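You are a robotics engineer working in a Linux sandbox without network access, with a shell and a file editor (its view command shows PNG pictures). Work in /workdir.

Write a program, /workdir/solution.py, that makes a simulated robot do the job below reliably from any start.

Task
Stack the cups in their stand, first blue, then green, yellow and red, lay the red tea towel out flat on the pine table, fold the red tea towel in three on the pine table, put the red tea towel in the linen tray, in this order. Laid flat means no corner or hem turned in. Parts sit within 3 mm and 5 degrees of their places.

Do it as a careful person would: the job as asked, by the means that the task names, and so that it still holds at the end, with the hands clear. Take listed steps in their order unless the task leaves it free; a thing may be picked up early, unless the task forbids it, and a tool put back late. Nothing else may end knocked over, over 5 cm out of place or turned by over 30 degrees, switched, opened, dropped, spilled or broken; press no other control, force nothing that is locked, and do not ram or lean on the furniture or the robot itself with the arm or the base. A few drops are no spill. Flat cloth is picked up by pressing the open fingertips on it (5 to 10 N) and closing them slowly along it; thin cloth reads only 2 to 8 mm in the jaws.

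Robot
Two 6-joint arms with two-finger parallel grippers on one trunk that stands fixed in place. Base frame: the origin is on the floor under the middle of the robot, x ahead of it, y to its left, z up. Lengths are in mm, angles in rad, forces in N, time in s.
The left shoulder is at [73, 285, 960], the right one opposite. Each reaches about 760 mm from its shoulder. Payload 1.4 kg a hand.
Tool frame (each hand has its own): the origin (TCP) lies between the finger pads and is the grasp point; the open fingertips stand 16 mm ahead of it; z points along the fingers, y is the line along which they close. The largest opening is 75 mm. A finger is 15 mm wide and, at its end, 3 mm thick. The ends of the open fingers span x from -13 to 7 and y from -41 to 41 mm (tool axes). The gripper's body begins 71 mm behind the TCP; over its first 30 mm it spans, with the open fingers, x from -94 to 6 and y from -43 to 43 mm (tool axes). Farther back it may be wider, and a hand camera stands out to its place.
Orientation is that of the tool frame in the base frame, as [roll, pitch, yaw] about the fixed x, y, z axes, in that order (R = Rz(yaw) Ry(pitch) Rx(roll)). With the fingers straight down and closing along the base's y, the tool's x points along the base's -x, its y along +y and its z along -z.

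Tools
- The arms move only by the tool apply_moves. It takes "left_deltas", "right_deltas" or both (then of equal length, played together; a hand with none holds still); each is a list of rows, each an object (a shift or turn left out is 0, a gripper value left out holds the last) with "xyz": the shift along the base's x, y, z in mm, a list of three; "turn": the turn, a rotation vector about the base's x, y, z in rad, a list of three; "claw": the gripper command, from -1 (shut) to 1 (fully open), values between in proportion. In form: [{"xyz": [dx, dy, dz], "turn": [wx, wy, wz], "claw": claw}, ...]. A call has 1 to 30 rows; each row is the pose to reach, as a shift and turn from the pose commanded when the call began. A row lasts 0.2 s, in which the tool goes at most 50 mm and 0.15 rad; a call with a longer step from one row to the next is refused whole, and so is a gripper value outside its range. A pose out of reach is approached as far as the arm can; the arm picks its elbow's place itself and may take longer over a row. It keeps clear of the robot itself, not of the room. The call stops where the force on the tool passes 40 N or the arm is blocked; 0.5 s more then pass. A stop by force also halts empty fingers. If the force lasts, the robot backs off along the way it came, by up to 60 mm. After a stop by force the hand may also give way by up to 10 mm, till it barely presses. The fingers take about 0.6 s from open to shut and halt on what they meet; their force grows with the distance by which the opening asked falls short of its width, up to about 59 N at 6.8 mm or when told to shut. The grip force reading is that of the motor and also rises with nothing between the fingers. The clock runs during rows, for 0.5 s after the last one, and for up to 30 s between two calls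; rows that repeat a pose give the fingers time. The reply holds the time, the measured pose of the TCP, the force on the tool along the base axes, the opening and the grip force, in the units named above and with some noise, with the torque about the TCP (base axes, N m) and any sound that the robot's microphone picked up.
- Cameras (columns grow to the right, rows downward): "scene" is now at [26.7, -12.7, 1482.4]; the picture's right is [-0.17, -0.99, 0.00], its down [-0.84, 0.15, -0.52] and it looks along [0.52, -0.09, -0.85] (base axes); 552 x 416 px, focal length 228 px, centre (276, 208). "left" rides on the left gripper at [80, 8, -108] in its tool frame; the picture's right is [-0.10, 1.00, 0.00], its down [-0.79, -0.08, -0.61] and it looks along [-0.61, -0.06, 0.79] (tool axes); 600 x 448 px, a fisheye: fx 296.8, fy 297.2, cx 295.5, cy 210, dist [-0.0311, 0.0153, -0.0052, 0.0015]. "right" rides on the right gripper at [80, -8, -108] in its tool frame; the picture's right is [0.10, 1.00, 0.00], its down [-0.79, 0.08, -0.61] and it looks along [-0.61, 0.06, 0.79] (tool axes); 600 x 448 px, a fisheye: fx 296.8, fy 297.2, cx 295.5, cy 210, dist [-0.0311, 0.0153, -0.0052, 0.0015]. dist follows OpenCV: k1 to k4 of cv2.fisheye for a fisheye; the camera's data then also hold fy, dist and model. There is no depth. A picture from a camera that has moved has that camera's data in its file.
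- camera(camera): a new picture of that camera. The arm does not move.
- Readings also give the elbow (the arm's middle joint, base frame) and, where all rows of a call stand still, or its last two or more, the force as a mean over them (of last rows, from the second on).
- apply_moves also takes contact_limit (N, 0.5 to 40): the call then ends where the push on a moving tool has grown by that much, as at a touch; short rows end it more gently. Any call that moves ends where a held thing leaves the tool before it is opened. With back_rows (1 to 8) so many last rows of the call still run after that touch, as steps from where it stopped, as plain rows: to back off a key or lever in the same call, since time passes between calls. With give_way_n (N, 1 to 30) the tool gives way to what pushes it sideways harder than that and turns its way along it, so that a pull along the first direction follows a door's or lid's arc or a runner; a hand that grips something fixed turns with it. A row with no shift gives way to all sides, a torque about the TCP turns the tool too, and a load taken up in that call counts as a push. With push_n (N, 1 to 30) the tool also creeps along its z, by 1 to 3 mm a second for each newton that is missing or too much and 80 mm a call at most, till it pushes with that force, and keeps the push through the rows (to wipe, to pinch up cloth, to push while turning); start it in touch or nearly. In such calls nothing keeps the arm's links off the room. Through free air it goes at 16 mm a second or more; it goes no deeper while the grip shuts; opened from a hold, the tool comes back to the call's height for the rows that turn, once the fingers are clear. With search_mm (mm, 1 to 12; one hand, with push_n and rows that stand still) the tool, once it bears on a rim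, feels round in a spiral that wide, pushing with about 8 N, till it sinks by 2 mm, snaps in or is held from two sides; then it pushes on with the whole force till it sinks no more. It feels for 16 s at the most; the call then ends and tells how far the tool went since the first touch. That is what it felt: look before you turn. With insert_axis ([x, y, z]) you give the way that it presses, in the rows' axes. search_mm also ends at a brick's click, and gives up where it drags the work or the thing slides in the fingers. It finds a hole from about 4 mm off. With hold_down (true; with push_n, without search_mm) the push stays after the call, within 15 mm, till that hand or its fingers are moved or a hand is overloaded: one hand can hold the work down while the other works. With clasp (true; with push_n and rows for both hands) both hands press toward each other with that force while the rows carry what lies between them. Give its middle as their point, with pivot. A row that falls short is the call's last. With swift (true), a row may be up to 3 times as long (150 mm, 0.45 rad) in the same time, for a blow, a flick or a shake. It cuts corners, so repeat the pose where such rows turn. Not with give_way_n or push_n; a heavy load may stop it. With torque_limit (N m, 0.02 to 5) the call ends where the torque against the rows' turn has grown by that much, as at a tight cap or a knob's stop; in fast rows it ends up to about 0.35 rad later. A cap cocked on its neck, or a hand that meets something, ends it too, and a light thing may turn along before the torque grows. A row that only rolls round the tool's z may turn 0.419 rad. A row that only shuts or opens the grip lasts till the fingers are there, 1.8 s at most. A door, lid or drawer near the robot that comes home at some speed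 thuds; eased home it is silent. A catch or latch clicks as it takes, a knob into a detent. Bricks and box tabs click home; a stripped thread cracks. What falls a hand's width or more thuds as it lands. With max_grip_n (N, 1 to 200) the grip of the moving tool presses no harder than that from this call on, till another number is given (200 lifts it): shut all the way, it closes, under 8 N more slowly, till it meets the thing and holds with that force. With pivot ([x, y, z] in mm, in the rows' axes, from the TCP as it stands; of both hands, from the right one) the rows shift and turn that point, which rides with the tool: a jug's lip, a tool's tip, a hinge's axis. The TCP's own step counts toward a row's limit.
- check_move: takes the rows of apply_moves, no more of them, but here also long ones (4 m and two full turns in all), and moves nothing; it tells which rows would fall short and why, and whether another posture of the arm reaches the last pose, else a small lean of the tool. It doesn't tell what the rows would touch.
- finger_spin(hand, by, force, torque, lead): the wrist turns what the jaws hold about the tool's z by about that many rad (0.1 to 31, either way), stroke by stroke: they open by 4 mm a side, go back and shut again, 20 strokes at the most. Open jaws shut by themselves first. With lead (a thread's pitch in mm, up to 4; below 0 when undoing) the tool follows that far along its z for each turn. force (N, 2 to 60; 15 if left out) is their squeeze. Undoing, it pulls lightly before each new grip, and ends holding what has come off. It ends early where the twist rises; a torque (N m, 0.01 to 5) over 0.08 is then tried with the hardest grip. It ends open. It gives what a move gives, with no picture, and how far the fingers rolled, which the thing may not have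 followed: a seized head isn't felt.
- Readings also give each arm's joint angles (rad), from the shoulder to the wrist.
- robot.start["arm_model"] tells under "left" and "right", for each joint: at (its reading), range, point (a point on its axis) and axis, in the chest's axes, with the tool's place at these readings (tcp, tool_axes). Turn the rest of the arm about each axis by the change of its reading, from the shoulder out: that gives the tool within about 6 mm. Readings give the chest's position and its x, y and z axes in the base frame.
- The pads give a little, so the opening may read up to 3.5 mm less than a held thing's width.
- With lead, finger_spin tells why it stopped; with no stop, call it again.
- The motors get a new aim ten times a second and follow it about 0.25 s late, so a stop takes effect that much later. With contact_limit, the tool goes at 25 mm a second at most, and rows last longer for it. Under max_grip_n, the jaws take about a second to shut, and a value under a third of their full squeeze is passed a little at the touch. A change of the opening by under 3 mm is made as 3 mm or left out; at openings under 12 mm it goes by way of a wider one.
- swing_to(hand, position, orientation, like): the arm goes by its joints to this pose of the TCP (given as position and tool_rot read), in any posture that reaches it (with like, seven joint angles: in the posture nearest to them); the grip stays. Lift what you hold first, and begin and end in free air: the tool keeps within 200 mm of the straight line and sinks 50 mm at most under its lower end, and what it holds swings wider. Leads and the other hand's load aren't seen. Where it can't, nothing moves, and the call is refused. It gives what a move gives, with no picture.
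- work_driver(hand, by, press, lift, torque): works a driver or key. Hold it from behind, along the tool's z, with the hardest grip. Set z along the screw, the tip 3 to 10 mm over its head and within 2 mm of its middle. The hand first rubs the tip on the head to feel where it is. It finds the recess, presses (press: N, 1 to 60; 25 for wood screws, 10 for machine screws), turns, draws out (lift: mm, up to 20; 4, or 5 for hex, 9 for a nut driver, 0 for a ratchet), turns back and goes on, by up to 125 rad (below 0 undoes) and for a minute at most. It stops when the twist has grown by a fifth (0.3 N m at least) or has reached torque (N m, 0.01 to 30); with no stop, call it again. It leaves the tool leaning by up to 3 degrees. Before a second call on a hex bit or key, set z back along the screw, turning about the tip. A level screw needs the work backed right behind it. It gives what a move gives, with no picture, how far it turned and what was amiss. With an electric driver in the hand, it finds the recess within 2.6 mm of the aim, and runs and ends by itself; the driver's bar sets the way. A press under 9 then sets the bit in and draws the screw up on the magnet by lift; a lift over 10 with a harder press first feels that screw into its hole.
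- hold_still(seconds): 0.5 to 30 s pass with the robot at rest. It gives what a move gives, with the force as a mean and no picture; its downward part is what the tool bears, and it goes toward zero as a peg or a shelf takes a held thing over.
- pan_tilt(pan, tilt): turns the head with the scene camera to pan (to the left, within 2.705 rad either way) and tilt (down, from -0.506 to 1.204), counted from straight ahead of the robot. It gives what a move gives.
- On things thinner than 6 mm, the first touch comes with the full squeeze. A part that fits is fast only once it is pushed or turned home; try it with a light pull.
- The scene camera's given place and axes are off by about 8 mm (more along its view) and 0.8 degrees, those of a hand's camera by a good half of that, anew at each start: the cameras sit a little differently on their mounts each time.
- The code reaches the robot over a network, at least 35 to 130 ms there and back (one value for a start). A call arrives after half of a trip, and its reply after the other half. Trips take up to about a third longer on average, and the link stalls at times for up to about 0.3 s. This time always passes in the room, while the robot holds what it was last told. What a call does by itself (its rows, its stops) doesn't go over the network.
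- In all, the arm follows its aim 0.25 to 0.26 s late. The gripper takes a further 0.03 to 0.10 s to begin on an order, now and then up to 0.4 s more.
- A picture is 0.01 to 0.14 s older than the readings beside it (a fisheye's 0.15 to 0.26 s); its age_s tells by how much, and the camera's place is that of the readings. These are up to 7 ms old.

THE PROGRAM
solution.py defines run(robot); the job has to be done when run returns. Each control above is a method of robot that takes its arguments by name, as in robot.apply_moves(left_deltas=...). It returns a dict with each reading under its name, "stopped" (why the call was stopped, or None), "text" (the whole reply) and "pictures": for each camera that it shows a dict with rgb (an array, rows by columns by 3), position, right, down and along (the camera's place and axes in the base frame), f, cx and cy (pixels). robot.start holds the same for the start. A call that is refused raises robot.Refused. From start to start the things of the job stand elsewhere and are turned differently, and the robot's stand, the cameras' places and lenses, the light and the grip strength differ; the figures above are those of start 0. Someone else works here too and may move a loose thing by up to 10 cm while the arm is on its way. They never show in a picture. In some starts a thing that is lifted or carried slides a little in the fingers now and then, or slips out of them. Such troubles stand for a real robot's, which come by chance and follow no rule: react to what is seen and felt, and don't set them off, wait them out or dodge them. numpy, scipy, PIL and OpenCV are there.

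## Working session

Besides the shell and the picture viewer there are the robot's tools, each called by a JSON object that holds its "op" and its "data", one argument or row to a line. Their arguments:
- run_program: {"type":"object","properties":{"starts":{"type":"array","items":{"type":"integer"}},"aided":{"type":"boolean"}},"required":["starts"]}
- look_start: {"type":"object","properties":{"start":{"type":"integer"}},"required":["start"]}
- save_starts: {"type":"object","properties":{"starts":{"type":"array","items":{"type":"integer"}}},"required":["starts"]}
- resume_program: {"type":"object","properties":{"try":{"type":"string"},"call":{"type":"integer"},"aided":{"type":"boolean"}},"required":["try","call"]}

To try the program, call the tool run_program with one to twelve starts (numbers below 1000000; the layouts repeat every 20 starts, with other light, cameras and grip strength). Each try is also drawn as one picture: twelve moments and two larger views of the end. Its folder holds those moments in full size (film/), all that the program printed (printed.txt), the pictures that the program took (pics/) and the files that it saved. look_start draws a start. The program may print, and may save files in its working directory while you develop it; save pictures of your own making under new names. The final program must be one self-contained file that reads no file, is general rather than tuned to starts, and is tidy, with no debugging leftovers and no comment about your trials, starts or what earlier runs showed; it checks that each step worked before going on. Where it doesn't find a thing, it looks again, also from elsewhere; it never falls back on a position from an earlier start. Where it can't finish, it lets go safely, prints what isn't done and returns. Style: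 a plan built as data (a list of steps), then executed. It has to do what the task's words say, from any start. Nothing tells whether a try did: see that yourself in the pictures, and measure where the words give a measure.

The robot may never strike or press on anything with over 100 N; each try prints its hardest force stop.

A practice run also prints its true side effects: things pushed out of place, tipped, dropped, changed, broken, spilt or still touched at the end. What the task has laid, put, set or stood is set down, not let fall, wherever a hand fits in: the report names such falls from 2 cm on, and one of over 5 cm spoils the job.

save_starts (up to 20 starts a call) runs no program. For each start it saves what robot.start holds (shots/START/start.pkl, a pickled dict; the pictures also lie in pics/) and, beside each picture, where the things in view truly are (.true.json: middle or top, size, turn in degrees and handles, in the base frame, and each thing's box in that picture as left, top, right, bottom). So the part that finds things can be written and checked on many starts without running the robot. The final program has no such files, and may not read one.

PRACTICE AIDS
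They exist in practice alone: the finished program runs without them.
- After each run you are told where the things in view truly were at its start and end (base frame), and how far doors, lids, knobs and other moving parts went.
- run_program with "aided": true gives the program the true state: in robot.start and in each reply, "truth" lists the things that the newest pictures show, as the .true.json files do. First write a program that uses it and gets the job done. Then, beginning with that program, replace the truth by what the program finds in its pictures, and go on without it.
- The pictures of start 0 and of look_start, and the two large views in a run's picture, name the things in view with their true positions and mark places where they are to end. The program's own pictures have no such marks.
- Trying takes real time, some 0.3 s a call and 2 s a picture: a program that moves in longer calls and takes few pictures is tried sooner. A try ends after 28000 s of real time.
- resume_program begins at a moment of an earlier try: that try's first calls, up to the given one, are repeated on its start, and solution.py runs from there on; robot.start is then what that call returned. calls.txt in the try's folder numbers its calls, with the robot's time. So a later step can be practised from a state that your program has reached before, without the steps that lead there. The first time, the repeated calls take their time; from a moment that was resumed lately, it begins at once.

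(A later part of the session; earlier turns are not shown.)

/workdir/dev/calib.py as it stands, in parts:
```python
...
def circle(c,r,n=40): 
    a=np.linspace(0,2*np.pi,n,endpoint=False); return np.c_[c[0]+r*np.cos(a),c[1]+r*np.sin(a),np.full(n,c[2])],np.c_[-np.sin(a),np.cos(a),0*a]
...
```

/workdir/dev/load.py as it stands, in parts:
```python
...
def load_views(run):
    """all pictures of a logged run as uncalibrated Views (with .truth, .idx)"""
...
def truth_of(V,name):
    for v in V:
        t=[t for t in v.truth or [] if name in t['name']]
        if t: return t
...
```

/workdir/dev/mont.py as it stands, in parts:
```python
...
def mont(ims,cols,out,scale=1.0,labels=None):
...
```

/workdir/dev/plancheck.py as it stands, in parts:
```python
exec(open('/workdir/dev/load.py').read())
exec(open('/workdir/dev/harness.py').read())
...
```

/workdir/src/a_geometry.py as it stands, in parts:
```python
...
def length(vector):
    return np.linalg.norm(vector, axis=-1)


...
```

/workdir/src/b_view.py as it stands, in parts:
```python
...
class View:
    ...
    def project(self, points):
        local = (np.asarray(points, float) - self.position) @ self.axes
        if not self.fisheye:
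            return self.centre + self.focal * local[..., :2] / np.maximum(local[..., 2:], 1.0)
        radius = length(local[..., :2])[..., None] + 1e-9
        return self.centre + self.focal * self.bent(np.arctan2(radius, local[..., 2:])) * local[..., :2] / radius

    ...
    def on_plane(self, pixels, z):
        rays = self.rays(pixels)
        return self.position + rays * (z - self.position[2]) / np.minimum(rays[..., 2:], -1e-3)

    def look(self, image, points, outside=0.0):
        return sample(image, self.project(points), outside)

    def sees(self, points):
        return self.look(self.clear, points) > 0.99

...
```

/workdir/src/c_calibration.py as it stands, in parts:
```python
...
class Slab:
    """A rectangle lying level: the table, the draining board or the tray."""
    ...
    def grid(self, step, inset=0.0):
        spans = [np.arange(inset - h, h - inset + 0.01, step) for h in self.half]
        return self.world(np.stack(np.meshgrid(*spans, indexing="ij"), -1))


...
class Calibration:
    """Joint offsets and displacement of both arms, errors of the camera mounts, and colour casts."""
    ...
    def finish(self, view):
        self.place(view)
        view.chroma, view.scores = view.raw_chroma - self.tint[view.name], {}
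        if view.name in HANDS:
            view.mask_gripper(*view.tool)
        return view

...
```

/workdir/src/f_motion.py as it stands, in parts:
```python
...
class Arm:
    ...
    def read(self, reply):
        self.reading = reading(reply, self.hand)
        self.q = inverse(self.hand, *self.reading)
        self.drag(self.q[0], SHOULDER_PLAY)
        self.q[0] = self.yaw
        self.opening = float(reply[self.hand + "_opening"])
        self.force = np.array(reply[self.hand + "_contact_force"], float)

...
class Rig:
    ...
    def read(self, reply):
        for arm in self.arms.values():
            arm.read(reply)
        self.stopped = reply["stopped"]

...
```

```bash
cd /workdir; cat src/c_calibration.py src/e_room.py
```

```text
# ---------------------------------------------------------------- table and calibration

TABLE_Z, TABLE_HALF, TABLE_SLAB = 740.0, np.array([251.0, 513.0]), 16.0
WRIST_PLAY = np.array([0, 0, 0, 0, 0.007, 0])


@dataclass
class Slab:
    """A rectangle lying level: the table, the draining board or the tray."""
    centre: np.ndarray
    yaw: float
    half: np.ndarray
    top: float

    def local(self, points):
        return ((np.asarray(points, float) - at_height(self.centre, 0)) @ rot_z(self.yaw))[..., :2]

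    def world(self, points, z=None):
        points = np.asarray(points, float)
        flat = np.concatenate([points, np.zeros(points.shape[:-1] + (1,))], -1)
        return flat @ rot_z(self.yaw).T + at_height(self.centre, self.top if z is None else z)

    def outside(self, points):
        """Signed level distance of points from the rim; negative within it."""
        over = np.abs(self.local(points)) - self.half
        return length(np.maximum(over, 0)) + np.minimum(over.max(-1), 0)

    def rim(self, step, trim=10.0):
        """Local points along the four sides, and the outward direction at each."""
        points, outward = [], []
        for axis in (0, 1):
            along = np.arange(trim - self.half[1 - axis], self.half[1 - axis] - trim, step)
            for sign in (1, -1):
                normal = np.eye(2)[axis] * sign
                points.append(normal * self.half + along[:, None] * np.eye(2)[1 - axis])
                outward.append(np.tile(normal, (len(along), 1)))
        return np.vstack(points), np.vstack(outward)

    def grid(self, step, inset=0.0):
        spans = [np.arange(inset - h, h - inset + 0.01, step) for h in self.half]
        return self.world(np.stack(np.meshgrid(*spans, indexing="ij"), -1))


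def best_rectangle(view, image, centre, span, half, z, yaws, step=4.0):
    """The rectangle of the given size whose rim shows the strongest steps in the image."""
    size = np.round(np.asarray(half) / step).astype(int)
    best = (-np.inf, None)
    for yaw in yaws:
        area = Slab(centre, yaw, np.asarray(span, float), z)
        grid = area.grid(step)
        plan = view.look(image, grid)
        seen = ndimage.minimum_filter(view.look(view.clear, grid), 3)
        score = 0
        for axis in (0, 1):
            steps = np.minimum(length(np.gradient(plan, axis=axis)), 0.1) * seen
            lines = ndimage.uniform_filter1d(steps, 2 * size[1 - axis], 1 - axis, mode="constant")
            lines = ndimage.maximum_filter1d(lines, 3, axis) + lines
            score = score + np.roll(lines, size[axis], axis) + np.roll(lines, -size[axis], axis)
        inner = np.s_[size[0]:-size[0], size[1]:-size[1]]
        index = np.unravel_index(score[inner].argmax(), score[inner].shape)
        if score[inner][index] > best[0]:
            best = (score[inner][index], Slab(grid[inner][index][:2], yaw, np.asarray(half, float), z))
    return best[1]


def wood_tint(views, table):
    """How far a camera's colours are off, judged by the pine top; none if that is washed out."""
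    grid = table.grid(15.0, 40.0).reshape(-1, 3)
    chroma = np.vstack([v.look(v.raw_chroma, grid[v.sees(grid)]) for v in views])
    bright = np.vstack([v.look(v.rgb, grid[v.sees(grid)]) for v in views]).max(1)
    if np.mean(bright >= 250) > 0.5:
        return np.zeros(2, np.float32)
    chroma = chroma[bright < 250]
    middle = np.median(chroma, 0)
    for radius in (0.25, 0.15):
        middle = np.median(chroma[length(chroma - middle) < max(radius, np.percentile(length(chroma - middle), 30))], 0)
    return (middle - WOOD_CHROMA).astype(np.float32)


def table_edges(view, table, reach):
    """Points of the table's rim in this view: table-local place, height, pixel found, normal."""
    local, outward = table.rim(10.0)
    outward = np.c_[outward, np.zeros(len(local))] @ rot_z(table.yaw).T
    points = table.world(local)
    facing = ((view.position - points) * outward).sum(1) > 0
    points[facing, 2] -= TABLE_SLAB
    pixels, normals = view.normals(points, np.stack([np.cross(UP, outward), outward], 1))
    grid = table.grid(15.0, 40.0).reshape(-1, 3)
    warmth = view.raw_chroma.sum(2)
    wood = np.median(view.look(warmth, grid[view.sees(grid)])) if view.sees(grid).any() else 0.0
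    offsets = np.arange(-reach, reach + 0.1, 0.25 if reach < 6 else 1.0)
    probes = pixels[:, None] + offsets[:, None] * normals[:, None]
    width = (1.0 if reach < 6 else 2.5) * normals[:, None]
    warmth = blur(np.minimum(warmth, wood + 0.1), 0.7)
    drop = sample(warmth, probes - width) - sample(warmth, probes + width)
    drop *= (sample(view.clear, probes - 3 * width) > 0.99) * (sample(view.clear, probes + 3 * width) > 0.99)
    offset, strength = strongest_step(drop, offsets)
    keep = (strength > 0.05) & view.sees(points)
    return local[keep], points[keep, 2], (pixels + offset[:, None] * normals)[keep], normals[keep]


def shared_points(views, table):
    """Rays to the same spots in pairs of views, matched in plan views of the table."""
    grid = Slab(table.centre, 0.0, table.half + 50, TABLE_Z + 10).grid(1.5)
    sift = cv2.SIFT_create(contrastThreshold=0.016, edgeThreshold=5)
    spots = []
    for view in views:
        plan = view.look(view.light, grid)
        plan = np.clip((plan - blur(plan, 12)) * 200 + 128, 0, 255).astype(np.uint8)
        usable = ndimage.minimum_filter(view.look(view.clear, grid), 9) > 0.99
        usable &= length(grid - view.position) < 2.3 * (view.position[2] - TABLE_Z)
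        keys = [cv2.KeyPoint(*place, size, 0.0, 0.0, octave) for place, size, octave in
                sorted({(k.pt, k.size, k.octave) for k in sift.detect(plan, usable.astype(np.uint8))})]
        if len(keys) > 10:
            keys, looks = sift.compute(plan, keys)
            spots.append((view, sample(grid.astype(np.float32), np.array([k.pt for k in keys])), looks))
    pairs = []
    for (a, here, looks_a), (b, there, looks_b) in combinations(spots, 2):
        unlike = np.where(cdist(here, there) < 90, cdist(looks_a, looks_b), 1e4)
        best, two = unlike.argmin(1), np.partition(unlike, 1, 1)
        good = (two[:, 0] < np.minimum(0.75 * two[:, 1], 280)) & (unlike.argmin(0)[best] == np.arange(len(here)))
        if good.sum() >= 4:
            pairs.append((a, unit(here[good] - a.position) @ a.axes, b, unit(there[best[good]] - b.position) @ b.axes))
    return pairs


def ray_gaps(a, rays_a, b, rays_b):
    """By how much pairs of rays miss each other over the table, in pixels."""
    slope_a, slope_b = (rays / rays[:, 2:] for rays in (rays_a @ a.axes.T, rays_b @ b.axes.T))
    gap = (a.position + slope_a * (TABLE_Z - a.position[2])) - (b.position + slope_b * (TABLE_Z - b.position[2]))
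    drift = slope_a - slope_b
    height = np.clip(-(gap * drift).sum(1) / (drift * drift).sum(1), -25, 90)
    pixel = np.hypot(*[length(slope) ** 1.5 * (v.position[2] - TABLE_Z) / v.focal[0] for v, slope in ((a, slope_a), (b, slope_b))])
    return (gap + height[:, None] * drift)[:, :2] / pixel[:, None]


class Calibration:
    """Joint offsets and displacement of both arms, errors of the camera mounts, and colour casts."""
    SCENE_SPREAD = np.r_[4.0, 4.0, 8.0, deg([0.45, 0.45, 0.45])]
    ARM_SPREAD = np.r_[3.0, 3.0, 6.0, deg([0.3, 0.3, 0.3]), deg([0.4, 0.6, 1.0, 3.0, 2.5, 3.0]), 3.0, 3.0, 5.0]
    POSTURE = np.array([0.0, 0.1, 1.75, 1.0, 0.0, 0.0])

    def __init__(self):
        self.mount = {name: np.zeros(6) for name in ("scene",) + HANDS}
        self.joints = {hand: np.zeros(6) for hand in HANDS}
        self.shift = {hand: np.zeros(3) for hand in HANDS}
        self.tint = {name: np.zeros(2, np.float32) for name in self.mount}

    def pose(self, hand, q):
        """World pose of the tool at joint readings; the hand's weight takes up the wrist's play."""
        position, axes = forward(hand, q + self.joints[hand] - WRIST_PLAY * np.tanh(q / 0.08))
        return position + self.shift[hand], axes

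    def readings(self, hand, pose):
        q = inverse(hand, pose[0] - self.shift[hand], pose[1]) - self.joints[hand]
        return q + WRIST_PLAY * np.tanh(q / 0.08)

    def place(self, view):
        """Sets the world pose of a view's camera."""
        position, axes = view.given
        position, axes = position + axes @ self.mount[view.name][:3], axes @ rot(self.mount[view.name][3:])
        if view.name in HANDS:
            view.tool = self.pose(view.name, view.q)
            turn = view.tool[1] @ view.read_tool[1].T
            position, axes = view.tool[0] + turn @ (position - view.read_tool[0]), turn @ axes
        view.position, view.axes = position, axes

    def finish(self, view):
        self.place(view)
        view.chroma, view.scores = view.raw_chroma - self.tint[view.name], {}
        if view.name in HANDS:
            view.mask_gripper(*view.tool)
        return view

    def solve(self, views, table):
        """Adjusts everything, the table's place too, till all views agree on the table's rim.

        Returns the share of rim points that agree within a pixel, for each camera."""
        tips = {}
        for hand in HANDS:
            own = [v for v in views if v.name == hand]
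            tips[hand] = own[0], finger_tip_pixels(own)
        spread = np.r_[self.SCENE_SPREAD, self.ARM_SPREAD, self.ARM_SPREAD, 40, 40, 0.1]
        first = np.r_[table.centre, table.yaw]
        pairs = shared_points(views, table)

        def apply(scaled):
            values = scaled * spread
            self.mount["scene"] = values[:6]
            for hand, part in zip(HANDS, values[6:36].reshape(2, 15)):
                self.mount[hand], self.joints[hand] = part[:6], part[6:12]
                self.shift[hand] = (part[12:] + forward(hand, self.POSTURE)[0]
                                    - forward(hand, self.POSTURE + part[6:12])[0])
            table.centre, table.yaw = first[:2] + values[36:38], first[2] + values[38]
            for view in views:
                self.place(view)

        def misses(edges):
            return [((v.project(table.world(local, 0.0) + z[:, None] * UP) - pixels) * normals).sum(1)
                    for v, (local, z, pixels, normals) in zip(views, edges)]

        def residuals(scaled, edges, scale):
            apply(scaled)
            parts = [scaled]
            for miss in misses(edges):
                parts.append(0.5 * np.sign(miss) * np.sqrt(np.log1p((miss / scale) ** 2)))
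            for pair in pairs:
                gaps = ray_gaps(*pair) / (0.5 * scale)
                square = (gaps * gaps).sum(1, keepdims=True) + 1e-9
                parts.append((gaps * np.sqrt(np.log1p(square) / square)).ravel())
            for view, pixels in tips.values():
                if pixels is not None:
                    position, axes = view.tool
                    ends = position + (FINGER_TIP * [[1, 1, 1], [1, -1, 1]]) @ axes.T
                    parts.append((view.project(ends) - pixels).ravel() / 0.5)
            return np.concatenate(parts)

        scaled = np.zeros(len(spread))
        for scale in (20.0, 8.0, 3.0):
            scaled = least_squares(residuals, scaled, args=([], scale), max_nfev=6).x
        apply(scaled)
        for reach in (14, 8, 4, 3):
            edges = [table_edges(v, table, reach if v.fisheye else min(reach, 8)) for v in views]
            scaled = least_squares(residuals, scaled, args=(edges, max(reach / 5, 0.8)), max_nfev=6).x
            apply(scaled)
        agree = {}
        for name in self.mount:
            own = [v for v in views if v.name == name]
            self.tint[name] = wood_tint(own, table)
            miss = np.concatenate([m for v, m in zip(views, misses(edges)) if v.name == name])
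            agree[name] = np.sum(np.abs(miss) < 1.0) / max(len(miss), 60)
        for view in views:
            self.finish(view)
        return agree


# ---------------------------------------------------------------- free space

CELL, HEAP_TOP = 4.0, 84.0
MOUNT_FRONT, MOUNT_TOP, ROOM_LEFT = 140.0, 925.0, 660.0
CUP_HULL = np.vstack([rings(((12, 0), (22, 0), (27, 7), (27, 46), (14, 46)), 36), HANDLE_LINE + [2.5, 0, 2.5]])


@lru_cache(maxsize=None)
def hand_points(opening):
    """Points all over the hand, in tool axes."""
    points = np.vstack([lattice(part, 10.0) for part in gripper_parts(opening)])
    return points[np.unique(np.round(points / 5), axis=0, return_index=True)[1]]


def carried(pose, points):
    return pose[0] + points @ pose[1].T


def redness(view):
    return view.chroma[..., 0] - view.chroma[..., 1]


def cloth_mask(view):
    """1 where the picture shows red things, the towel's pale stripes included."""
    if "cloth" not in view.scores:
        red = cv2.morphologyEx((redness(view) > 0.2).astype(np.uint8), cv2.MORPH_OPEN, np.ones((2, 2), np.uint8))
        size = 15 if view.fisheye else 7
        red = cv2.morphologyEx(red, cv2.MORPH_CLOSE, cv2.getStructuringElement(cv2.MORPH_ELLIPSE, (size, size)))
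        view.scores["cloth"] = red.astype(np.float32)
    return view.scores["cloth"]


class Room:
    """Where the things on the table are, and the space that they leave for the hands."""

    def __init__(self, table):
        self.table, self.board, self.tray, self.stand = table, None, None, None
        self.cups = {}
        self.grid = Slab(np.array([450.0, 0.0]), 0.0, np.array([500.0, 850.0]), TABLE_Z).grid(CELL)
        self.heap = np.zeros(self.grid.shape[:2])

    def cells(self, points):
        index = np.round((points[..., :2] - self.grid[0, 0, :2]) / CELL).astype(int)
        return tuple(np.moveaxis(np.clip(index, 0, np.array(self.heap.shape) - 1), -1, 0))

    def floor(self, points):
        """Height of the table or the board under points."""
        on_board = self.board is not None and self.board.outside(points) < 0
        return np.where(on_board, BOARD_TOP, TABLE_Z)

    def heights(self, without=(), margin=8.0):
        """Map of how high things stand, each widened by the margin."""
        heights = np.where(self.table.outside(self.grid) < 0, self.floor(self.grid), 0.0)
        heights[self.table.local(self.grid)[..., 0] > TABLE_HALF[0] + 10] = 2000
        heights[self.grid[..., 1] > ROOM_LEFT] = 2000
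        heights[(self.grid[..., 0] < MOUNT_FRONT) & (np.abs(self.grid[..., 1]) < 400)] = MOUNT_TOP
        if self.tray and "tray" not in without:
            heights[self.tray.outside(self.grid) < 6] = TRAY_TOP
        if "towel" not in without:
            heights = np.maximum(heights, np.where(self.heap > 0, TABLE_Z + self.heap, 0))
        solids = [cup.world(CUP_HULL) for colour, cup in self.cups.items() if colour not in without]
        if self.stand and "stand" not in without:
            solids.append(self.stand.world(rings([(r, STAND_HEIGHT + 20 * (r < 30)) for r in range(4, 37, 4)], 72)))
        for points in solids:
            np.maximum.at(heights, self.cells(points), points[:, 2])
        reach = int(round(margin / CELL))
        return cv2.dilate(heights, cv2.getStructuringElement(cv2.MORPH_ELLIPSE, (2 * reach + 1,) * 2))

    def clearance(self, heights, points):
        """How far the points stay above everything."""
        return float((points[..., 2] - heights[self.cells(points)]).min())

    def find_heap(self, views):
        """Carves the towel's heap out of the views, as a map of heights."""
        layers = np.arange(4.0, HEAP_TOP, 8.0)
        points = self.grid[None] + layers[:, None, None, None] * UP
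        red = seen = 0
        for view in views:
            clear = view.clear.copy()
            for cup in self.cups.values():
                clear[view.cover(cup.world(CUP_HULL), 4)] = 0
            pixels = view.project(points)
            shown = sample(clear, pixels) > 0.99
            red, seen = red + shown * sample(cloth_mask(view), pixels), seen + shown
        solid = (red > 0.8 * seen) & (seen >= min(2, len(views))) & (self.table.outside(self.grid) < 30)
        heap = (solid * (layers[:, None, None] + 4)).max(0)
        self.heap = heap * largest(ndimage.binary_opening(heap > 0, iterations=2))


def largest(mask):
    """The largest connected part of a mask, its holes filled."""
    labels, count = ndimage.label(mask)
    if not count:
        return mask > 0
    return ndimage.binary_fill_holes(labels == 1 + np.bincount(labels.ravel())[1:].argmax())
```

```bash
cd /workdir; for s in 12 15 3; do echo == $s; cat runs/018_start$s/trace.txt | cut -c1-260; done; ls runs/018_start3 runs/018_start3/pics | head -70
```

```text
== 12
27 25s towel scene 0.22 815.0 [[ 489.   31.  746.] [ 443. -110.  742.] [ 501. -166.  755.] [ 566.   -4.  741.]] sides [148.  82. 175.  85.]
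30 54s [stopped] stopped in row 8 (left hand): the held thing left the tool; the commanded pose is now the measured one
32 64s pinch left pos [480.3 -36.1 764.3] err [1.6 0.3 2.2] rot [ 0.2 -0.2  0.3] F [0.3 0.1 9.8] open 4.8
35 72s towel scene 0.11 1401.0 [[ 507.   -4. 1344.] [ 427.   20. 1104.] [ 455.  -75. 1058.] [ 502.   23. 1262.]] sides [254. 109. 231.  86.]
37 76s towel right 0.1 1402.0 [[ 507.   -3. 1345.] [ 425.   19. 1104.] [ 455.  -75. 1058.] [ 502.   24. 1263.]] sides [256. 109. 232.  86.]
39 79s towel right 0.1 1402.0 [[ 507.   -3. 1345.] [ 425.   20. 1104.] [ 455.  -74. 1059.] [ 502.   24. 1263.]] sides [256. 108. 231.  86.]
40 81s caught pos [ 454.9  -77.  1071.2] err [-0.1 -2.  -2.8] rot [-0.2  0.2 -0.3] F [-0.8  0.3  0.3] open 1.7
41 81s towel right 0.1 1403.0 [[ 507.   -3. 1345.] [ 412.    2. 1102.] [ 457.  -70. 1059.] [ 501.   24. 1263.]] sides [261.  95. 229.  87.]
47 94s towel scene 0.08 1428.0 [[ 499.   32.  920.] [ 429.   37. 1186.] [ 448.    5. 1393.] [ 419.   31. 1007.]] sides [275. 210. 388. 118.]
49 97s towel left 0.08 1428.0 [[ 497.   30.  919.] [ 433.   38. 1186.] [ 448.    5. 1392.] [ 417.   21. 1007.]] sides [275. 209. 387. 119.]
51 101s towel left 0.08 1428.0 [[ 499.   31.  919.] [ 435.   40. 1186.] [ 448.    5. 1392.] [ 447.    9. 1006.]] sides [275. 209. 386. 104.]
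52 102s caught pos [495.2  30.7 937.7] err [-1.7  0.8  2.7] rot [-0.  -0.2 -0. ] F [-1.7  0.8  0.8] open 1.7
53 102s towel left 0.08 1427.0 [[ 498.   29.  919.] [ 432.   38. 1185.] [ 448.    5. 1392.] [ 468.   38. 1015.]] sides [274. 210. 379. 101.]
55 108s towel scene 0.14 1075.0 [[ 526.  342. 1026.] [ 581.   51.  868.] [ 533. -125. 1022.] [ 597.  234.  798.]] sides [336. 239. 428. 262.]
61 120s towel scene 0.44 788.0 [[ 280.  361.  749.] [ 441.   49.  744.] [ 289. -124.  741.] [ 520.  221.  762.]] sides [351. 230. 416. 278.]
61 120s pair [418.4  47.5 744. ] [306.9 -79.4 744. ] -41.3
65 130s [stopped] stopped in row 9 (left hand): the held thing left the tool; the commanded pose is now the measured one
68 135s [stopped] stopped in row 8 (left hand): the held thing left the tool; the commanded pose is now the measured one
71 152s pinch left pos [417.6  47.8 761.4] err [-2.5  1.4  0.4] rot [ 0.3  0.7 -0.2] F [ 1.8 -2.6 10.9] open 0.0
71 152s pinch right pos [311.1 -72.3 765.1] err [2.5 8.  4.1] rot [ 2.5 -0.8  0.1] F [ 1.5 -0.4 12.2] open 1.7
74 160s towel scene 0.1 1230.0 [[ 334.   47.  741.] [ 368. -101.  997.] [ 364.  -80. 1227.] [ 317. -126.  787.]] sides [298. 231. 445. 180.]
80 176s towel scene 0.32 785.0 [[ 362.   39.  742.] [ 458.  -22.  744.] [ 644.  -19.  748.] [ 256. -100.  741.]] sides [114. 186. 396. 175.]
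80 176s FAIL near edge
== 15
27 25s towel scene 0.22 806.0 [[ 437.   51.  741.] [ 412.  -96.  741.] [ 447. -139.  749.] [ 540.   33.  741.]] sides [149.  56. 196. 105.]
30 66s pinch left pos [433.1 -12.5 765.3] err [-6.8  1.   4. ] rot [ 0.2  1.1 -0.4] F [-3.1  1.7  8.4] open 6.8
33 75s towel scene 0.09 1408.0 [[ 441.   48. 1321.] [ 520.  -40. 1171.] [ 480.  -83. 1098.] [ 492.   11. 1301.]] sides [191.  94. 224.  66.]
35 78s towel right 0.09 1408.0 [[ 440.   48. 1321.] [ 519.  -40. 1171.] [ 479.  -83. 1098.] [ 492.   11. 1302.]] sides [191.  94. 225.  67.]
37 81s towel right 0.09 1408.0 [[ 440.   48. 1322.] [ 520.  -42. 1172.] [ 491.  -85. 1101.] [ 492.   12. 1302.]] sides [192.  88. 223.  66.]
38 83s caught pos [ 479.6  -83.4 1115.2] err [ 0.6 -0.4  1.2] rot [-0.1 -0.5 -0. ] F [-1.3 -0.3  0.7] open 2.0
39 83s towel right 0.09 1408.0 [[ 439.   48. 1322.] [ 525.  -39. 1173.] [ 496.  -70. 1106.] [ 491.   13. 1302.]] sides [193.  79. 213.  66.]
45 96s towel scene 0.09 1431.0 [[ 451.   57.  960.] [ 488.   14. 1211.] [ 464.   22. 1388.] [ 528.   33. 1038.]] sides [257. 179. 356. 112.]
47 99s towel left 0.09 1431.0 [[ 453.   55.  960.] [ 488.   14. 1211.] [ 464.   22. 1388.] [ 527.   40. 1039.]] sides [257. 179. 355. 109.]
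49 102s towel left 0.1 1431.0 [[ 462.   51.  960.] [ 487.   11. 1211.] [ 464.   22. 1388.] [ 525.   48. 1039.]] sides [255. 179. 355. 101.]
50 105s caught pos [452.9  55.6 977.5] err [-0.1  0.6  1.5] rot [-0.1 -0.6 -0.2] F [-0.8  0.6  0. ] open 2.0
51 105s towel left 0.1 1432.0 [[ 449.   53.  965.] [ 488.   12. 1212.] [ 463.   22. 1389.] [ 529.   45. 1039.]] sides [253. 179. 357. 109.]
53 110s towel scene 0.12 1066.0 [[ 531.  341. 1031.] [ 545.   13.  867.] [ 546. -120. 1014.] [ 571.  216.  803.]] sides [367. 198. 398. 263.]
59 122s towel scene 0.46 785.0 [[ 268.  365.  747.] [ 453.   30.  746.] [ 301. -139.  752.] [ 515.  217.  763.]] sides [383. 227. 416. 288.]
59 122s pair [430.4  28.8 746. ] [317.4 -96.9 746. ] -41.97
63 134s [stopped] stopped in row 12 (left hand): the held thing left the tool; the commanded pose is now the measured one
66 159s pinch left pos [428.6  28.3 762.8] err [-3.4  0.7  1.8] rot [-0.1  0.7  0. ] F [-0.2  1.2 12.1] open 1.3
66 159s pinch right pos [320.1 -96.3 764.9] err [1.  1.4 3.9] rot [ 0.9  0.5 -0.9] F [-0.2 -1.1 12.7] open 1.3
71 165s towel scene 0.38 946.0 [[ 277.  307.  747.] [ 409.  -80.  745.] [ 416. -112.  880.] [ 507.  178.  742.]] sides [409. 139. 334. 264.]
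77 184s towel scene 0.34 785.0 [[296.  56. 746.] [465. -74. 741.] [623. -88. 747.] [330. -76. 741.]] sides [213. 159. 293. 136.]
77 184s FAIL near edge
== 3
27 25s towel scene 0.21 815.0 [[496. 134. 742.] [419.   9. 741.] [422. -50. 750.] [565.  83. 741.]] sides [147.  60. 195.  86.]
30 53s [stopped] stopped in row 12 (left hand): the held thing left the tool; the commanded pose is now the measured one
32 63s pinch left pos [460.5  63.5 767.9] err [ 3.2 -4.5  6.9] rot [-0.9 -1.4  0.4] F [ 1.  -0.3 12.4] open 3.1
35 71s towel scene 0.09 1401.0 [[ 440.   -1. 1163.] [ 500.  -17. 1191.] [ 537.  -37. 1269.] [ 554.  -34. 1230.]] sides [ 68.  89.  43. 136.]
37 74s towel right 0.09 1401.0 [[ 439.   -2. 1163.] [ 499.  -18. 1191.] [ 536.  -37. 1269.] [ 553.  -34. 1230.]] sides [ 68.  88.  43. 136.]
39 78s towel right 0.09 1402.0 [[ 451.   11. 1165.] [ 500.  -17. 1191.] [ 535.  -36. 1269.] [ 551.  -33. 1229.]] sides [ 62.  88.  43. 127.]
40 80s caught pos [ 438.7   -2.2 1181.8] err [-0.4 -0.1  2.8] rot [ 0.1 -0.4 -0.2] F [-0.8  0.  -0.3] open 1.8
41 80s towel right 0.09 1402.0 [[ 442.   12. 1169.] [ 499.  -16. 1191.] [ 535.  -37. 1269.] [ 551.  -33. 1229.]] sides [ 67.  88.  43. 132.]
47 93s towel scene 0.09 1426.0 [[ 455.   18. 1394.] [ 445.   -9. 1021.] [ 426.   44.  929.] [ 483.  -49. 1191.]] sides [374. 108. 284. 216.]
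49 96s towel left 0.09 1428.0 [[ 455.   18. 1396.] [ 448.  -11. 1023.] [ 425.   39.  930.] [ 488.  -47. 1193.]] sides [374. 108. 284. 216.]
51 100s towel left 0.09 1428.0 [[ 455.   19. 1396.] [ 444.  -13. 1023.] [ 433.   34.  931.] [ 487.  -49. 1194.]] sides [375. 104. 281. 216.]
52 102s caught pos [425.5  37.9 946.7] err [ 0.5 -1.1  0.7] rot [ 0.  -0.2  0. ] F [-0.4  0.7  0.8] open 0.0
53 102s towel left 0.08 1428.0 [[ 455.   19. 1396.] [ 450.   -9. 1023.] [ 443.   37.  931.] [ 489.  -45. 1193.]] sides [374. 103. 278. 216.]
55 107s towel scene 0.17 1055.0 [[ 543. -124. 1030.] [ 515. -200.  756.] [ 454.  -61.  742.] [ 521. -183.  814.]] sides [286. 152. 157. 225.]
55 107s FAIL lost
runs/018_start3:
cal2.pkl
calls.txt
film
film.png
log.pkl
pics
printed.txt
solution.py
states.pkl
trace.txt

runs/018_start3/pics:
000_left.json
000_left.png
000_right.json
000_right.png
000_scene.json
000_scene.png
002_left.json
002_left.png
003_right.json
003_right.png
005_left.json
005_left.png
006_right.json
006_right.png
009_left.json
009_left.png
010_right.json
010_right.png
012_left.json
012_left.png
013_right.json
013_right.png
016_left.json
016_left.png
017_right.json
017_right.png
020_left.json
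020_left.png
021_right.json
021_right.png
023_left.json
023_left.png
024_right.json
024_right.png
027_left.json
027_left.png
028_right.json
028_right.png
030_scene.json
030_scene.png
031_scene.json
031_scene.png
043_scene.json
043_scene.png
045_right.json
045_right.png
048_right.json
048_right.png
050_right.json
050_right.png
059_scene.json
059_scene.png
061_left.json
061_left.png
064_left.json
064_left.png
066_left.json
```

```bash
cd /workdir; cat dev/pics.py dev/mont.py; ls runs/018_start3/pics/*.png | tail -12; ls runs/018_start12/pics/*.png | tail -12; cat runs/018_start12/calls.txt | tail -40 | cut -c1-150
```

```text
# pics.py run cols scale [first last] : montage of the program's pictures (scene ones cropped and enlarged)
import sys,glob,cv2
sys.path.insert(0,'/workdir/dev')
from mont import mont
run=sys.argv[1]; cols=int(sys.argv[2]); sc=float(sys.argv[3]); fs=sorted(glob.glob('/workdir/runs/%s*/pics/*.png'%run))
if len(sys.argv)>4: fs=fs[int(sys.argv[4]):int(sys.argv[5]) if len(sys.argv)>5 and sys.argv[5]!='-' else None]
if len(sys.argv)>6: fs=[f for f in fs if sys.argv[6] in f]
ims=[]
for f in fs:
    im=cv2.imread(f)
    if 'scene' in f: im=cv2.resize(im[60:284,126:426],None,fx=2,fy=2,interpolation=cv2.INTER_CUBIC)
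    ims.append(im)
mont(ims,cols,'/workdir/view/m.png',sc,[f.split('/')[-1][:-4] for f in fs]); print(len(fs))
import sys,glob,cv2,numpy as np
def mont(ims,cols,out,scale=1.0,labels=None):
    H=max(i.shape[0] for i in ims); W=max(i.shape[1] for i in ims); T=[]
    for k,i in enumerate(ims):
        t=np.zeros((H,W,3),np.uint8); t[:i.shape[0],:i.shape[1]]=i
        if scale!=1: t=cv2.resize(t,None,fx=scale,fy=scale,interpolation=cv2.INTER_AREA if scale<1 else cv2.INTER_CUBIC)
        if labels: cv2.putText(t,str(labels[k]),(3,14),0,0.5,(255,0,255),1)
        T.append(t)
    while len(T)%cols: T.append(np.zeros_like(T[0]))
    cv2.imwrite(out,np.vstack([np.hstack(T[k:k+cols]) for k in range(0,len(T),cols)]))
if __name__=='__main__':
    cols=int(sys.argv[1]); sc=float(sys.argv[2]); fs=sys.argv[3:]
    mont([cv2.imread(f) for f in fs],cols,'/workdir/view/m.png',sc,[f.split('/')[-1][:-4] for f in fs])
runs/018_start3/pics/028_right.png
runs/018_start3/pics/030_scene.png
runs/018_start3/pics/031_scene.png
runs/018_start3/pics/043_scene.png
runs/018_start3/pics/045_right.png
runs/018_start3/pics/048_right.png
runs/018_start3/pics/050_right.png
runs/018_start3/pics/059_scene.png
runs/018_start3/pics/061_left.png
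runs/018_start3/pics/064_left.png
runs/018_start3/pics/066_left.png
runs/018_start3/pics/069_scene.png
runs/018_start12/pics/043_scene.png
runs/018_start12/pics/045_right.png
runs/018_start12/pics/048_right.png
runs/018_start12/pics/050_right.png
runs/018_start12/pics/058_scene.png
runs/018_start12/pics/060_left.png
runs/018_start12/pics/063_left.png
runs/018_start12/pics/065_left.png
runs/018_start12/pics/068_scene.png
runs/018_start12/pics/076_scene.png
runs/018_start12/pics/092_scene.png
runs/018_start12/pics/099_scene.png
41 80.7 s camera
42 83.5 s apply_moves
43 85.1 s apply_moves
44 88.4 s apply_moves
45 91.0 s apply_moves
46 93.6 s hold_still
47 93.6 s camera
48 97.4 s apply_moves
49 97.5 s camera
50 100.9 s apply_moves
51 100.9 s camera
52 102.5 s apply_moves
53 102.6 s camera
54 107.6 s apply_moves
55 107.6 s camera
56 112.2 s apply_moves
57 113.4 s apply_moves
58 115.0 s apply_moves
59 117.1 s apply_moves
60 120.3 s apply_moves
61 120.3 s camera
62 123.9 s apply_moves
63 125.1 s apply_moves
64 126.9 s apply_moves
65 130.3 s apply_moves
66 131.1 s swing_to
67 131.8 s swing_to
68 135.2 s apply_moves
69 136.0 s swing_to
70 136.8 s swing_to
71 152.3 s apply_moves
72 158.1 s apply_moves
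73 159.7 s hold_still
74 159.7 s camera
75 166.4 s apply_moves
76 168.6 s apply_moves
77 170.2 s apply_moves
78 172.5 s apply_moves
79 176.5 s apply_moves
80 176.5 s camera
```

```bash
cd /workdir; python3 dev/mont.py 3 0.8 runs/018_start3/pics/061_left.png runs/018_start3/pics/064_left.png runs/018_start3/pics/066_left.png runs/018_start12/pics/060_left.png runs/018_start12/pics/063_left.png runs/018_start12/pics/065_left.png runs/018_start9/pics/06[0-9]_left.png
```

```text
(no output)
```

View /workdir/view/m.png

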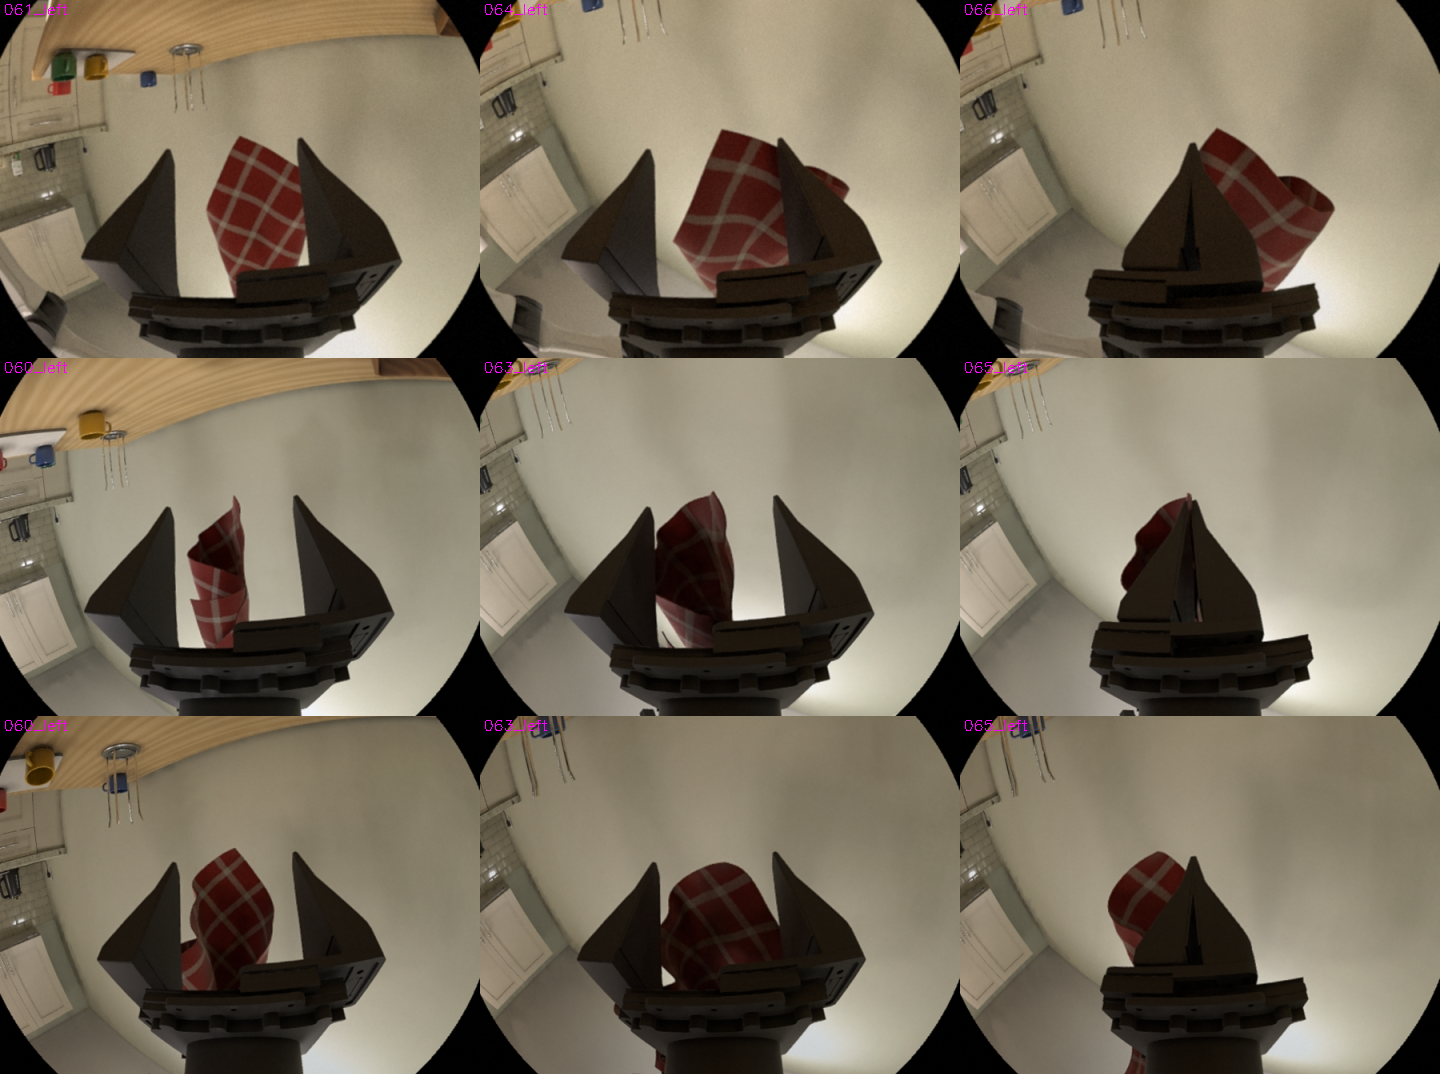

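```bash
cd /workdir; cat dev/load.py; which gcc cc g++ clang tcc; python3 - <<'E'
import json,glob,numpy as np
np.set_printoptions(precision=0,suppress=True,linewidth=200)
for s in list(range(0,24))+[40,41]:
    fs=glob.glob('shots/%d/pics/*scene.true.json'%s)
    d=json.load(open(fs[0])); d=d if isinstance(d,list) else d.get('things',d)
    t=[x for x in d if 'towel' in x['name']]
    if not t: print(s,'none'); continue
    t=t[0]; c=np.array(t['own_corners'])
    if s==0: print(t)
    print(s,t['lies_open'],t['top_z'],(c-[*c.mean(0)[:2],740]).round().tolist(),np.linalg.norm(c-np.roll(c,-1,0),axis=1),c.mean(0)[:2])
E
```

```text
import glob,sys
sys.path.insert(0,'/workdir/dev')
for _f in sorted(glob.glob('/workdir/src/*.py')): exec(compile(open(_f).read(),_f,'exec'))
import pickle,json,time
from mont import mont
np.set_printoptions(precision=2,suppress=True,linewidth=200)
def read_pose(r,h): return np.array(r[h+'_position'],float),Rotation.from_euler('xyz',r[h+'_tool_rot']).as_matrix()
def dots(im,px,col=(255,255,0),s=1,o=(0,0),r=1):
    for u in (np.asarray(px).reshape(-1,2)-o+.5)*s-.5:
        if np.all(np.abs(u)<5000): cv2.circle(im,tuple(np.round(u*8).astype(int)),int(r*8),col,-1,cv2.LINE_AA,3)
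def crop(v,c,w,s):
    x,y=np.clip(np.round(c),0,[599,447]).astype(int); im=cv2.copyMakeBorder(v.rgb[...,::-1],w,w+60,w,w+60,0)[y:y+2*w,x:x+2*w]
    return cv2.resize(im,None,fx=s,fy=s,interpolation=cv2.INTER_CUBIC),(x-w,y-w)
def load_views(run):
    """all pictures of a logged run as uncalibrated Views (with .truth, .idx)"""
    log=pickle.load(open('/workdir/runs/%s/log.pkl'%run,'rb')); last=log[0][2]; V=[]
    for i,(n,kw,r) in enumerate(log):
        if i==0: cal=Calibration(); arms={h:Arm(h,r,cal) for h in HANDS}
        if 'left_position' in r:
            for h in HANDS:
                a=arms[h]
                for row in kw.get(h+'_deltas',[]): a.drag(inverse(h,a.aim[0]+row['xyz'],rot(row['turn'])@a.aim[1])[0],JOINT_FRICTION[0])
                if kw.get(h+'_deltas'): a.aim=(a.aim[0]+row['xyz'],rot(row['turn'])@a.aim[1])
                a.read(r)
                if n=='swing_to' and kw['hand']==h: a.aim=a.reading
            last=r
        for name,p in r.get('pictures',{}).items():
            v=View(name,p,arms.get(name))
            v.truth=r.get('truth'); v.idx=i; v.last=last; V.append(v)
    return log,V
def truth_of(V,name):
    for v in V:
        t=[t for t in v.truth or [] if name in t['name']]
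        if t: return t
def cal_views(run):
    log,V=load_views(run); cal=Calibration(); c,t=pickle.load(open('/workdir/runs/%s/cal2.pkl'%run,'rb')); cal.__dict__.update(c)
    for v in V: cal.finish(v)
    return log,{v.idx:v for v in V},cal,Slab(**t)
{'name': 'red tea towel', 'centre': [451.0, -102.0, 758.0], 'corners': [[410.0, -202.0, 754.0], [517.0, -193.0, 741.0], [514.0, -12.0, 743.0], [377.0, -35.0, 750.0]], 'top_z': 801.0, 'own_corners': [[479.0, -13.0, 745.0], [389.0, -134.0, 741.0], [410.0, -197.0, 757.0], [550.0, -56.0, 742.0]], 'lies_open': 0.22, 'box': [258, 192, 305, 236]}
0 0.22 801.0 [[22.0, 87.0, 5.0], [-68.0, -34.0, 1.0], [-47.0, -97.0, 17.0], [93.0, 44.0, 2.0]] [151.  68. 199.  83.] [ 457. -100.]
1 0.19 802.0 [[52.0, 79.0, 1.0], [-74.0, -5.0, 2.0], [-70.0, -67.0, 31.0], [92.0, -8.0, 3.0]] [152.  69. 174.  95.] [ 458. -105.]
2 0.19 810.0 [[-5.0, 102.0, 1.0], [-54.0, -44.0, 2.0], [-27.0, -98.0, 21.0], [85.0, 39.0, 1.0]] [154.  63. 178. 110.] [496. -49.]
3 0.21 815.0 [[20.0, 90.0, 2.0], [-56.0, -35.0, 1.0], [-54.0, -94.0, 10.0], [90.0, 39.0, 1.0]] [147.  60. 195.  86.] [476.  44.]
4 0.2 808.0 [[17.0, 91.0, 1.0], [-59.0, -28.0, 1.0], [-43.0, -102.0, 17.0], [85.0, 40.0, 1.0]] [141.  77. 192.  85.] [479.  -4.]
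5 0.24 810.0 [[42.0, 92.0, 5.0], [-73.0, -12.0, 2.0], [-66.0, -88.0, 10.0], [96.0, 6.0, 1.0]] [155.  77. 188. 102.] [484. -98.]
6 0.23 808.0 [[-22.0, 88.0, 1.0], [-56.0, -61.0, 1.0], [2.0, -103.0, 31.0], [74.0, 76.0, 1.0]] [153.  78. 195.  97.] [464.  46.]
7 0.18 808.0 [[34.0, 100.0, 1.0], [-64.0, -25.0, 2.0], [-54.0, -85.0, 12.0], [84.0, 10.0, 2.0]] [158.  62. 167. 103.] [442.  -3.]
8 0.19 809.0 [[34.0, 89.0, 1.0], [-63.0, -17.0, 1.0], [-61.0, -76.0, 21.0], [90.0, 5.0, 2.0]] [144.  62. 172. 101.] [ 479. -107.]
9 0.21 810.0 [[34.0, 94.0, 1.0], [-66.0, -27.0, 2.0], [-52.0, -84.0, 19.0], [84.0, 16.0, 1.0]] [156.  61. 171.  93.] [438. -34.]
10 0.18 802.0 [[14.0, 93.0, 1.0], [-58.0, -37.0, 1.0], [-40.0, -93.0, 19.0], [84.0, 36.0, 2.0]] [149.  62. 180.  90.] [468.  47.]
11 0.21 814.0 [[-11.0, 86.0, 1.0], [-54.0, -52.0, 2.0], [-14.0, -104.0, 18.0], [79.0, 70.0, 2.0]] [145.  68. 198.  92.] [485. 140.]
12 0.22 815.0 [[-11.0, 93.0, 6.0], [-57.0, -48.0, 2.0], [1.0, -104.0, 15.0], [66.0, 58.0, 1.0]] [148.  82. 175.  85.] [500. -62.]
13 0.2 808.0 [[8.0, 105.0, 1.0], [-62.0, -25.0, 2.0], [-36.0, -96.0, 15.0], [90.0, 17.0, 1.0]] [148.  77. 171. 120.] [520.  13.]
14 0.19 801.0 [[-0.0, 106.0, 1.0], [-58.0, -38.0, 2.0], [-26.0, -93.0, 22.0], [84.0, 25.0, 2.0]] [155.  66. 163. 117.] [498. -79.]
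15 0.22 806.0 [[-22.0, 89.0, 1.0], [-47.0, -58.0, 1.0], [-12.0, -101.0, 9.0], [81.0, 71.0, 1.0]] [149.  56. 196. 105.] [459. -38.]
16 0.21 803.0 [[-7.0, 91.0, 1.0], [-47.0, -49.0, 1.0], [1.0, -100.0, 15.0], [54.0, 58.0, 1.0]] [146.  71. 167.  69.] [522. -40.]
17 0.21 806.0 [[24.0, 86.0, 1.0], [-61.0, -34.0, 1.0], [-43.0, -102.0, 22.0], [81.0, 48.0, 1.0]] [147.  73. 196.  69.] [ 518. -154.]
18 0.19 808.0 [[39.0, 87.0, 1.0], [-66.0, -9.0, 1.0], [-65.0, -88.0, 23.0], [92.0, 10.0, 1.0]] [142.  82. 186.  93.] [440. -23.]
19 0.23 813.0 [[52.0, 72.0, 1.0], [-70.0, -4.0, 1.0], [-81.0, -70.0, 16.0], [100.0, 2.0, 1.0]] [144.  68. 195.  84.] [571.  -6.]
20 0.22 801.0 [[22.0, 87.0, 5.0], [-68.0, -33.0, 1.0], [-47.0, -97.0, 17.0], [93.0, 44.0, 2.0]] [150.  69. 199.  83.] [ 457. -100.]
21 0.19 802.0 [[52.0, 79.0, 1.0], [-74.0, -5.0, 2.0], [-70.0, -67.0, 31.0], [91.0, -7.0, 3.0]] [151.  69. 174.  94.] [ 458. -105.]
22 0.19 810.0 [[-5.0, 102.0, 1.0], [-54.0, -44.0, 2.0], [-27.0, -98.0, 21.0], [85.0, 39.0, 1.0]] [154.  63. 178. 110.] [496. -49.]
23 0.21 815.0 [[20.0, 90.0, 2.0], [-56.0, -35.0, 1.0], [-54.0, -94.0, 10.0], [90.0, 39.0, 1.0]] [147.  60. 195.  86.] [476.  44.]
40 0.22 801.0 [[22.0, 87.0, 5.0], [-68.0, -34.0, 1.0], [-47.0, -97.0, 17.0], [93.0, 44.0, 2.0]] [151.  68. 199.  83.] [ 457. -100.]
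41 0.19 802.0 [[52.0, 79.0, 1.0], [-74.0, -5.0, 2.0], [-70.0, -67.0, 31.0], [92.0, -8.0, 3.0]] [152.  69. 174.  95.] [ 458. -105.]which: no gcc in (/usr/local/sbin:/usr/local/bin:/usr/sbin:/usr/bin:/sbin:/bin)
which: no cc in (/usr/local/sbin:/usr/local/bin:/usr/sbin:/usr/bin:/sbin:/bin)
which: no g++ in (/usr/local/sbin:/usr/local/bin:/usr/sbin:/usr/bin:/sbin:/bin)
which: no clang in (/usr/local/sbin:/usr/local/bin:/usr/sbin:/usr/bin:/sbin:/bin)
which: no tcc in (/usr/local/sbin:/usr/local/bin:/usr/sbin:/usr/bin:/sbin:/bin)
```

```bash
cd /workdir; cat > dev/heapview.py <<'E'
exec(open('/workdir/dev/load.py').read())
ims=[];lab=[]
for run in sys.argv[1:]:
    log,V=load_views(run); cal=Calibration(); c,t=pickle.load(open('/workdir/runs/%s/cal2.pkl'%run,'rb')); cal.__dict__.update(c)
    for v in V: cal.finish(v)
    V=[v for v in V if v.idx<=26]
    c=np.array(truth_of(V,'towel')[0]['own_corners']); m=c.mean(0)
    # best views
    cand=[]
    for v in V:
        if v.name=='scene': continue
        s=v.sees(c).sum(); cand.append((-s,length(v.position-m),v))
    cand.sort(key=lambda x:x[:2])
    for _,d,v in cand[:4]:
        g=Slab(m[:2],0,np.array([140,140.]),742).grid(0.8)[::-1,::-1]
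        im=np.ascontiguousarray(v.look(v.rgb,g)[...,::-1])
        for k,p in enumerate(c):
            q=v.on_plane(v.project(p),742); u=(int((m[1]+140-q[1])/0.8),int((m[0]+140-q[0])/0.8)); cv2.circle(im,u,6,(255,255,0),1); cv2.putText(im,str(k),(u[0]+6,u[1]-6),0,0.5,(255,255,0),1)
        ims.append(im); lab.append('%s %s %s'%(run[4:],v.name,v.position.round()))
mont(ims,4,'/workdir/view/m.png',1,lab)
E
python3 dev/heapview.py 018_start12 018_start15 018_start3 018_start9
```

```text
(no output)
```

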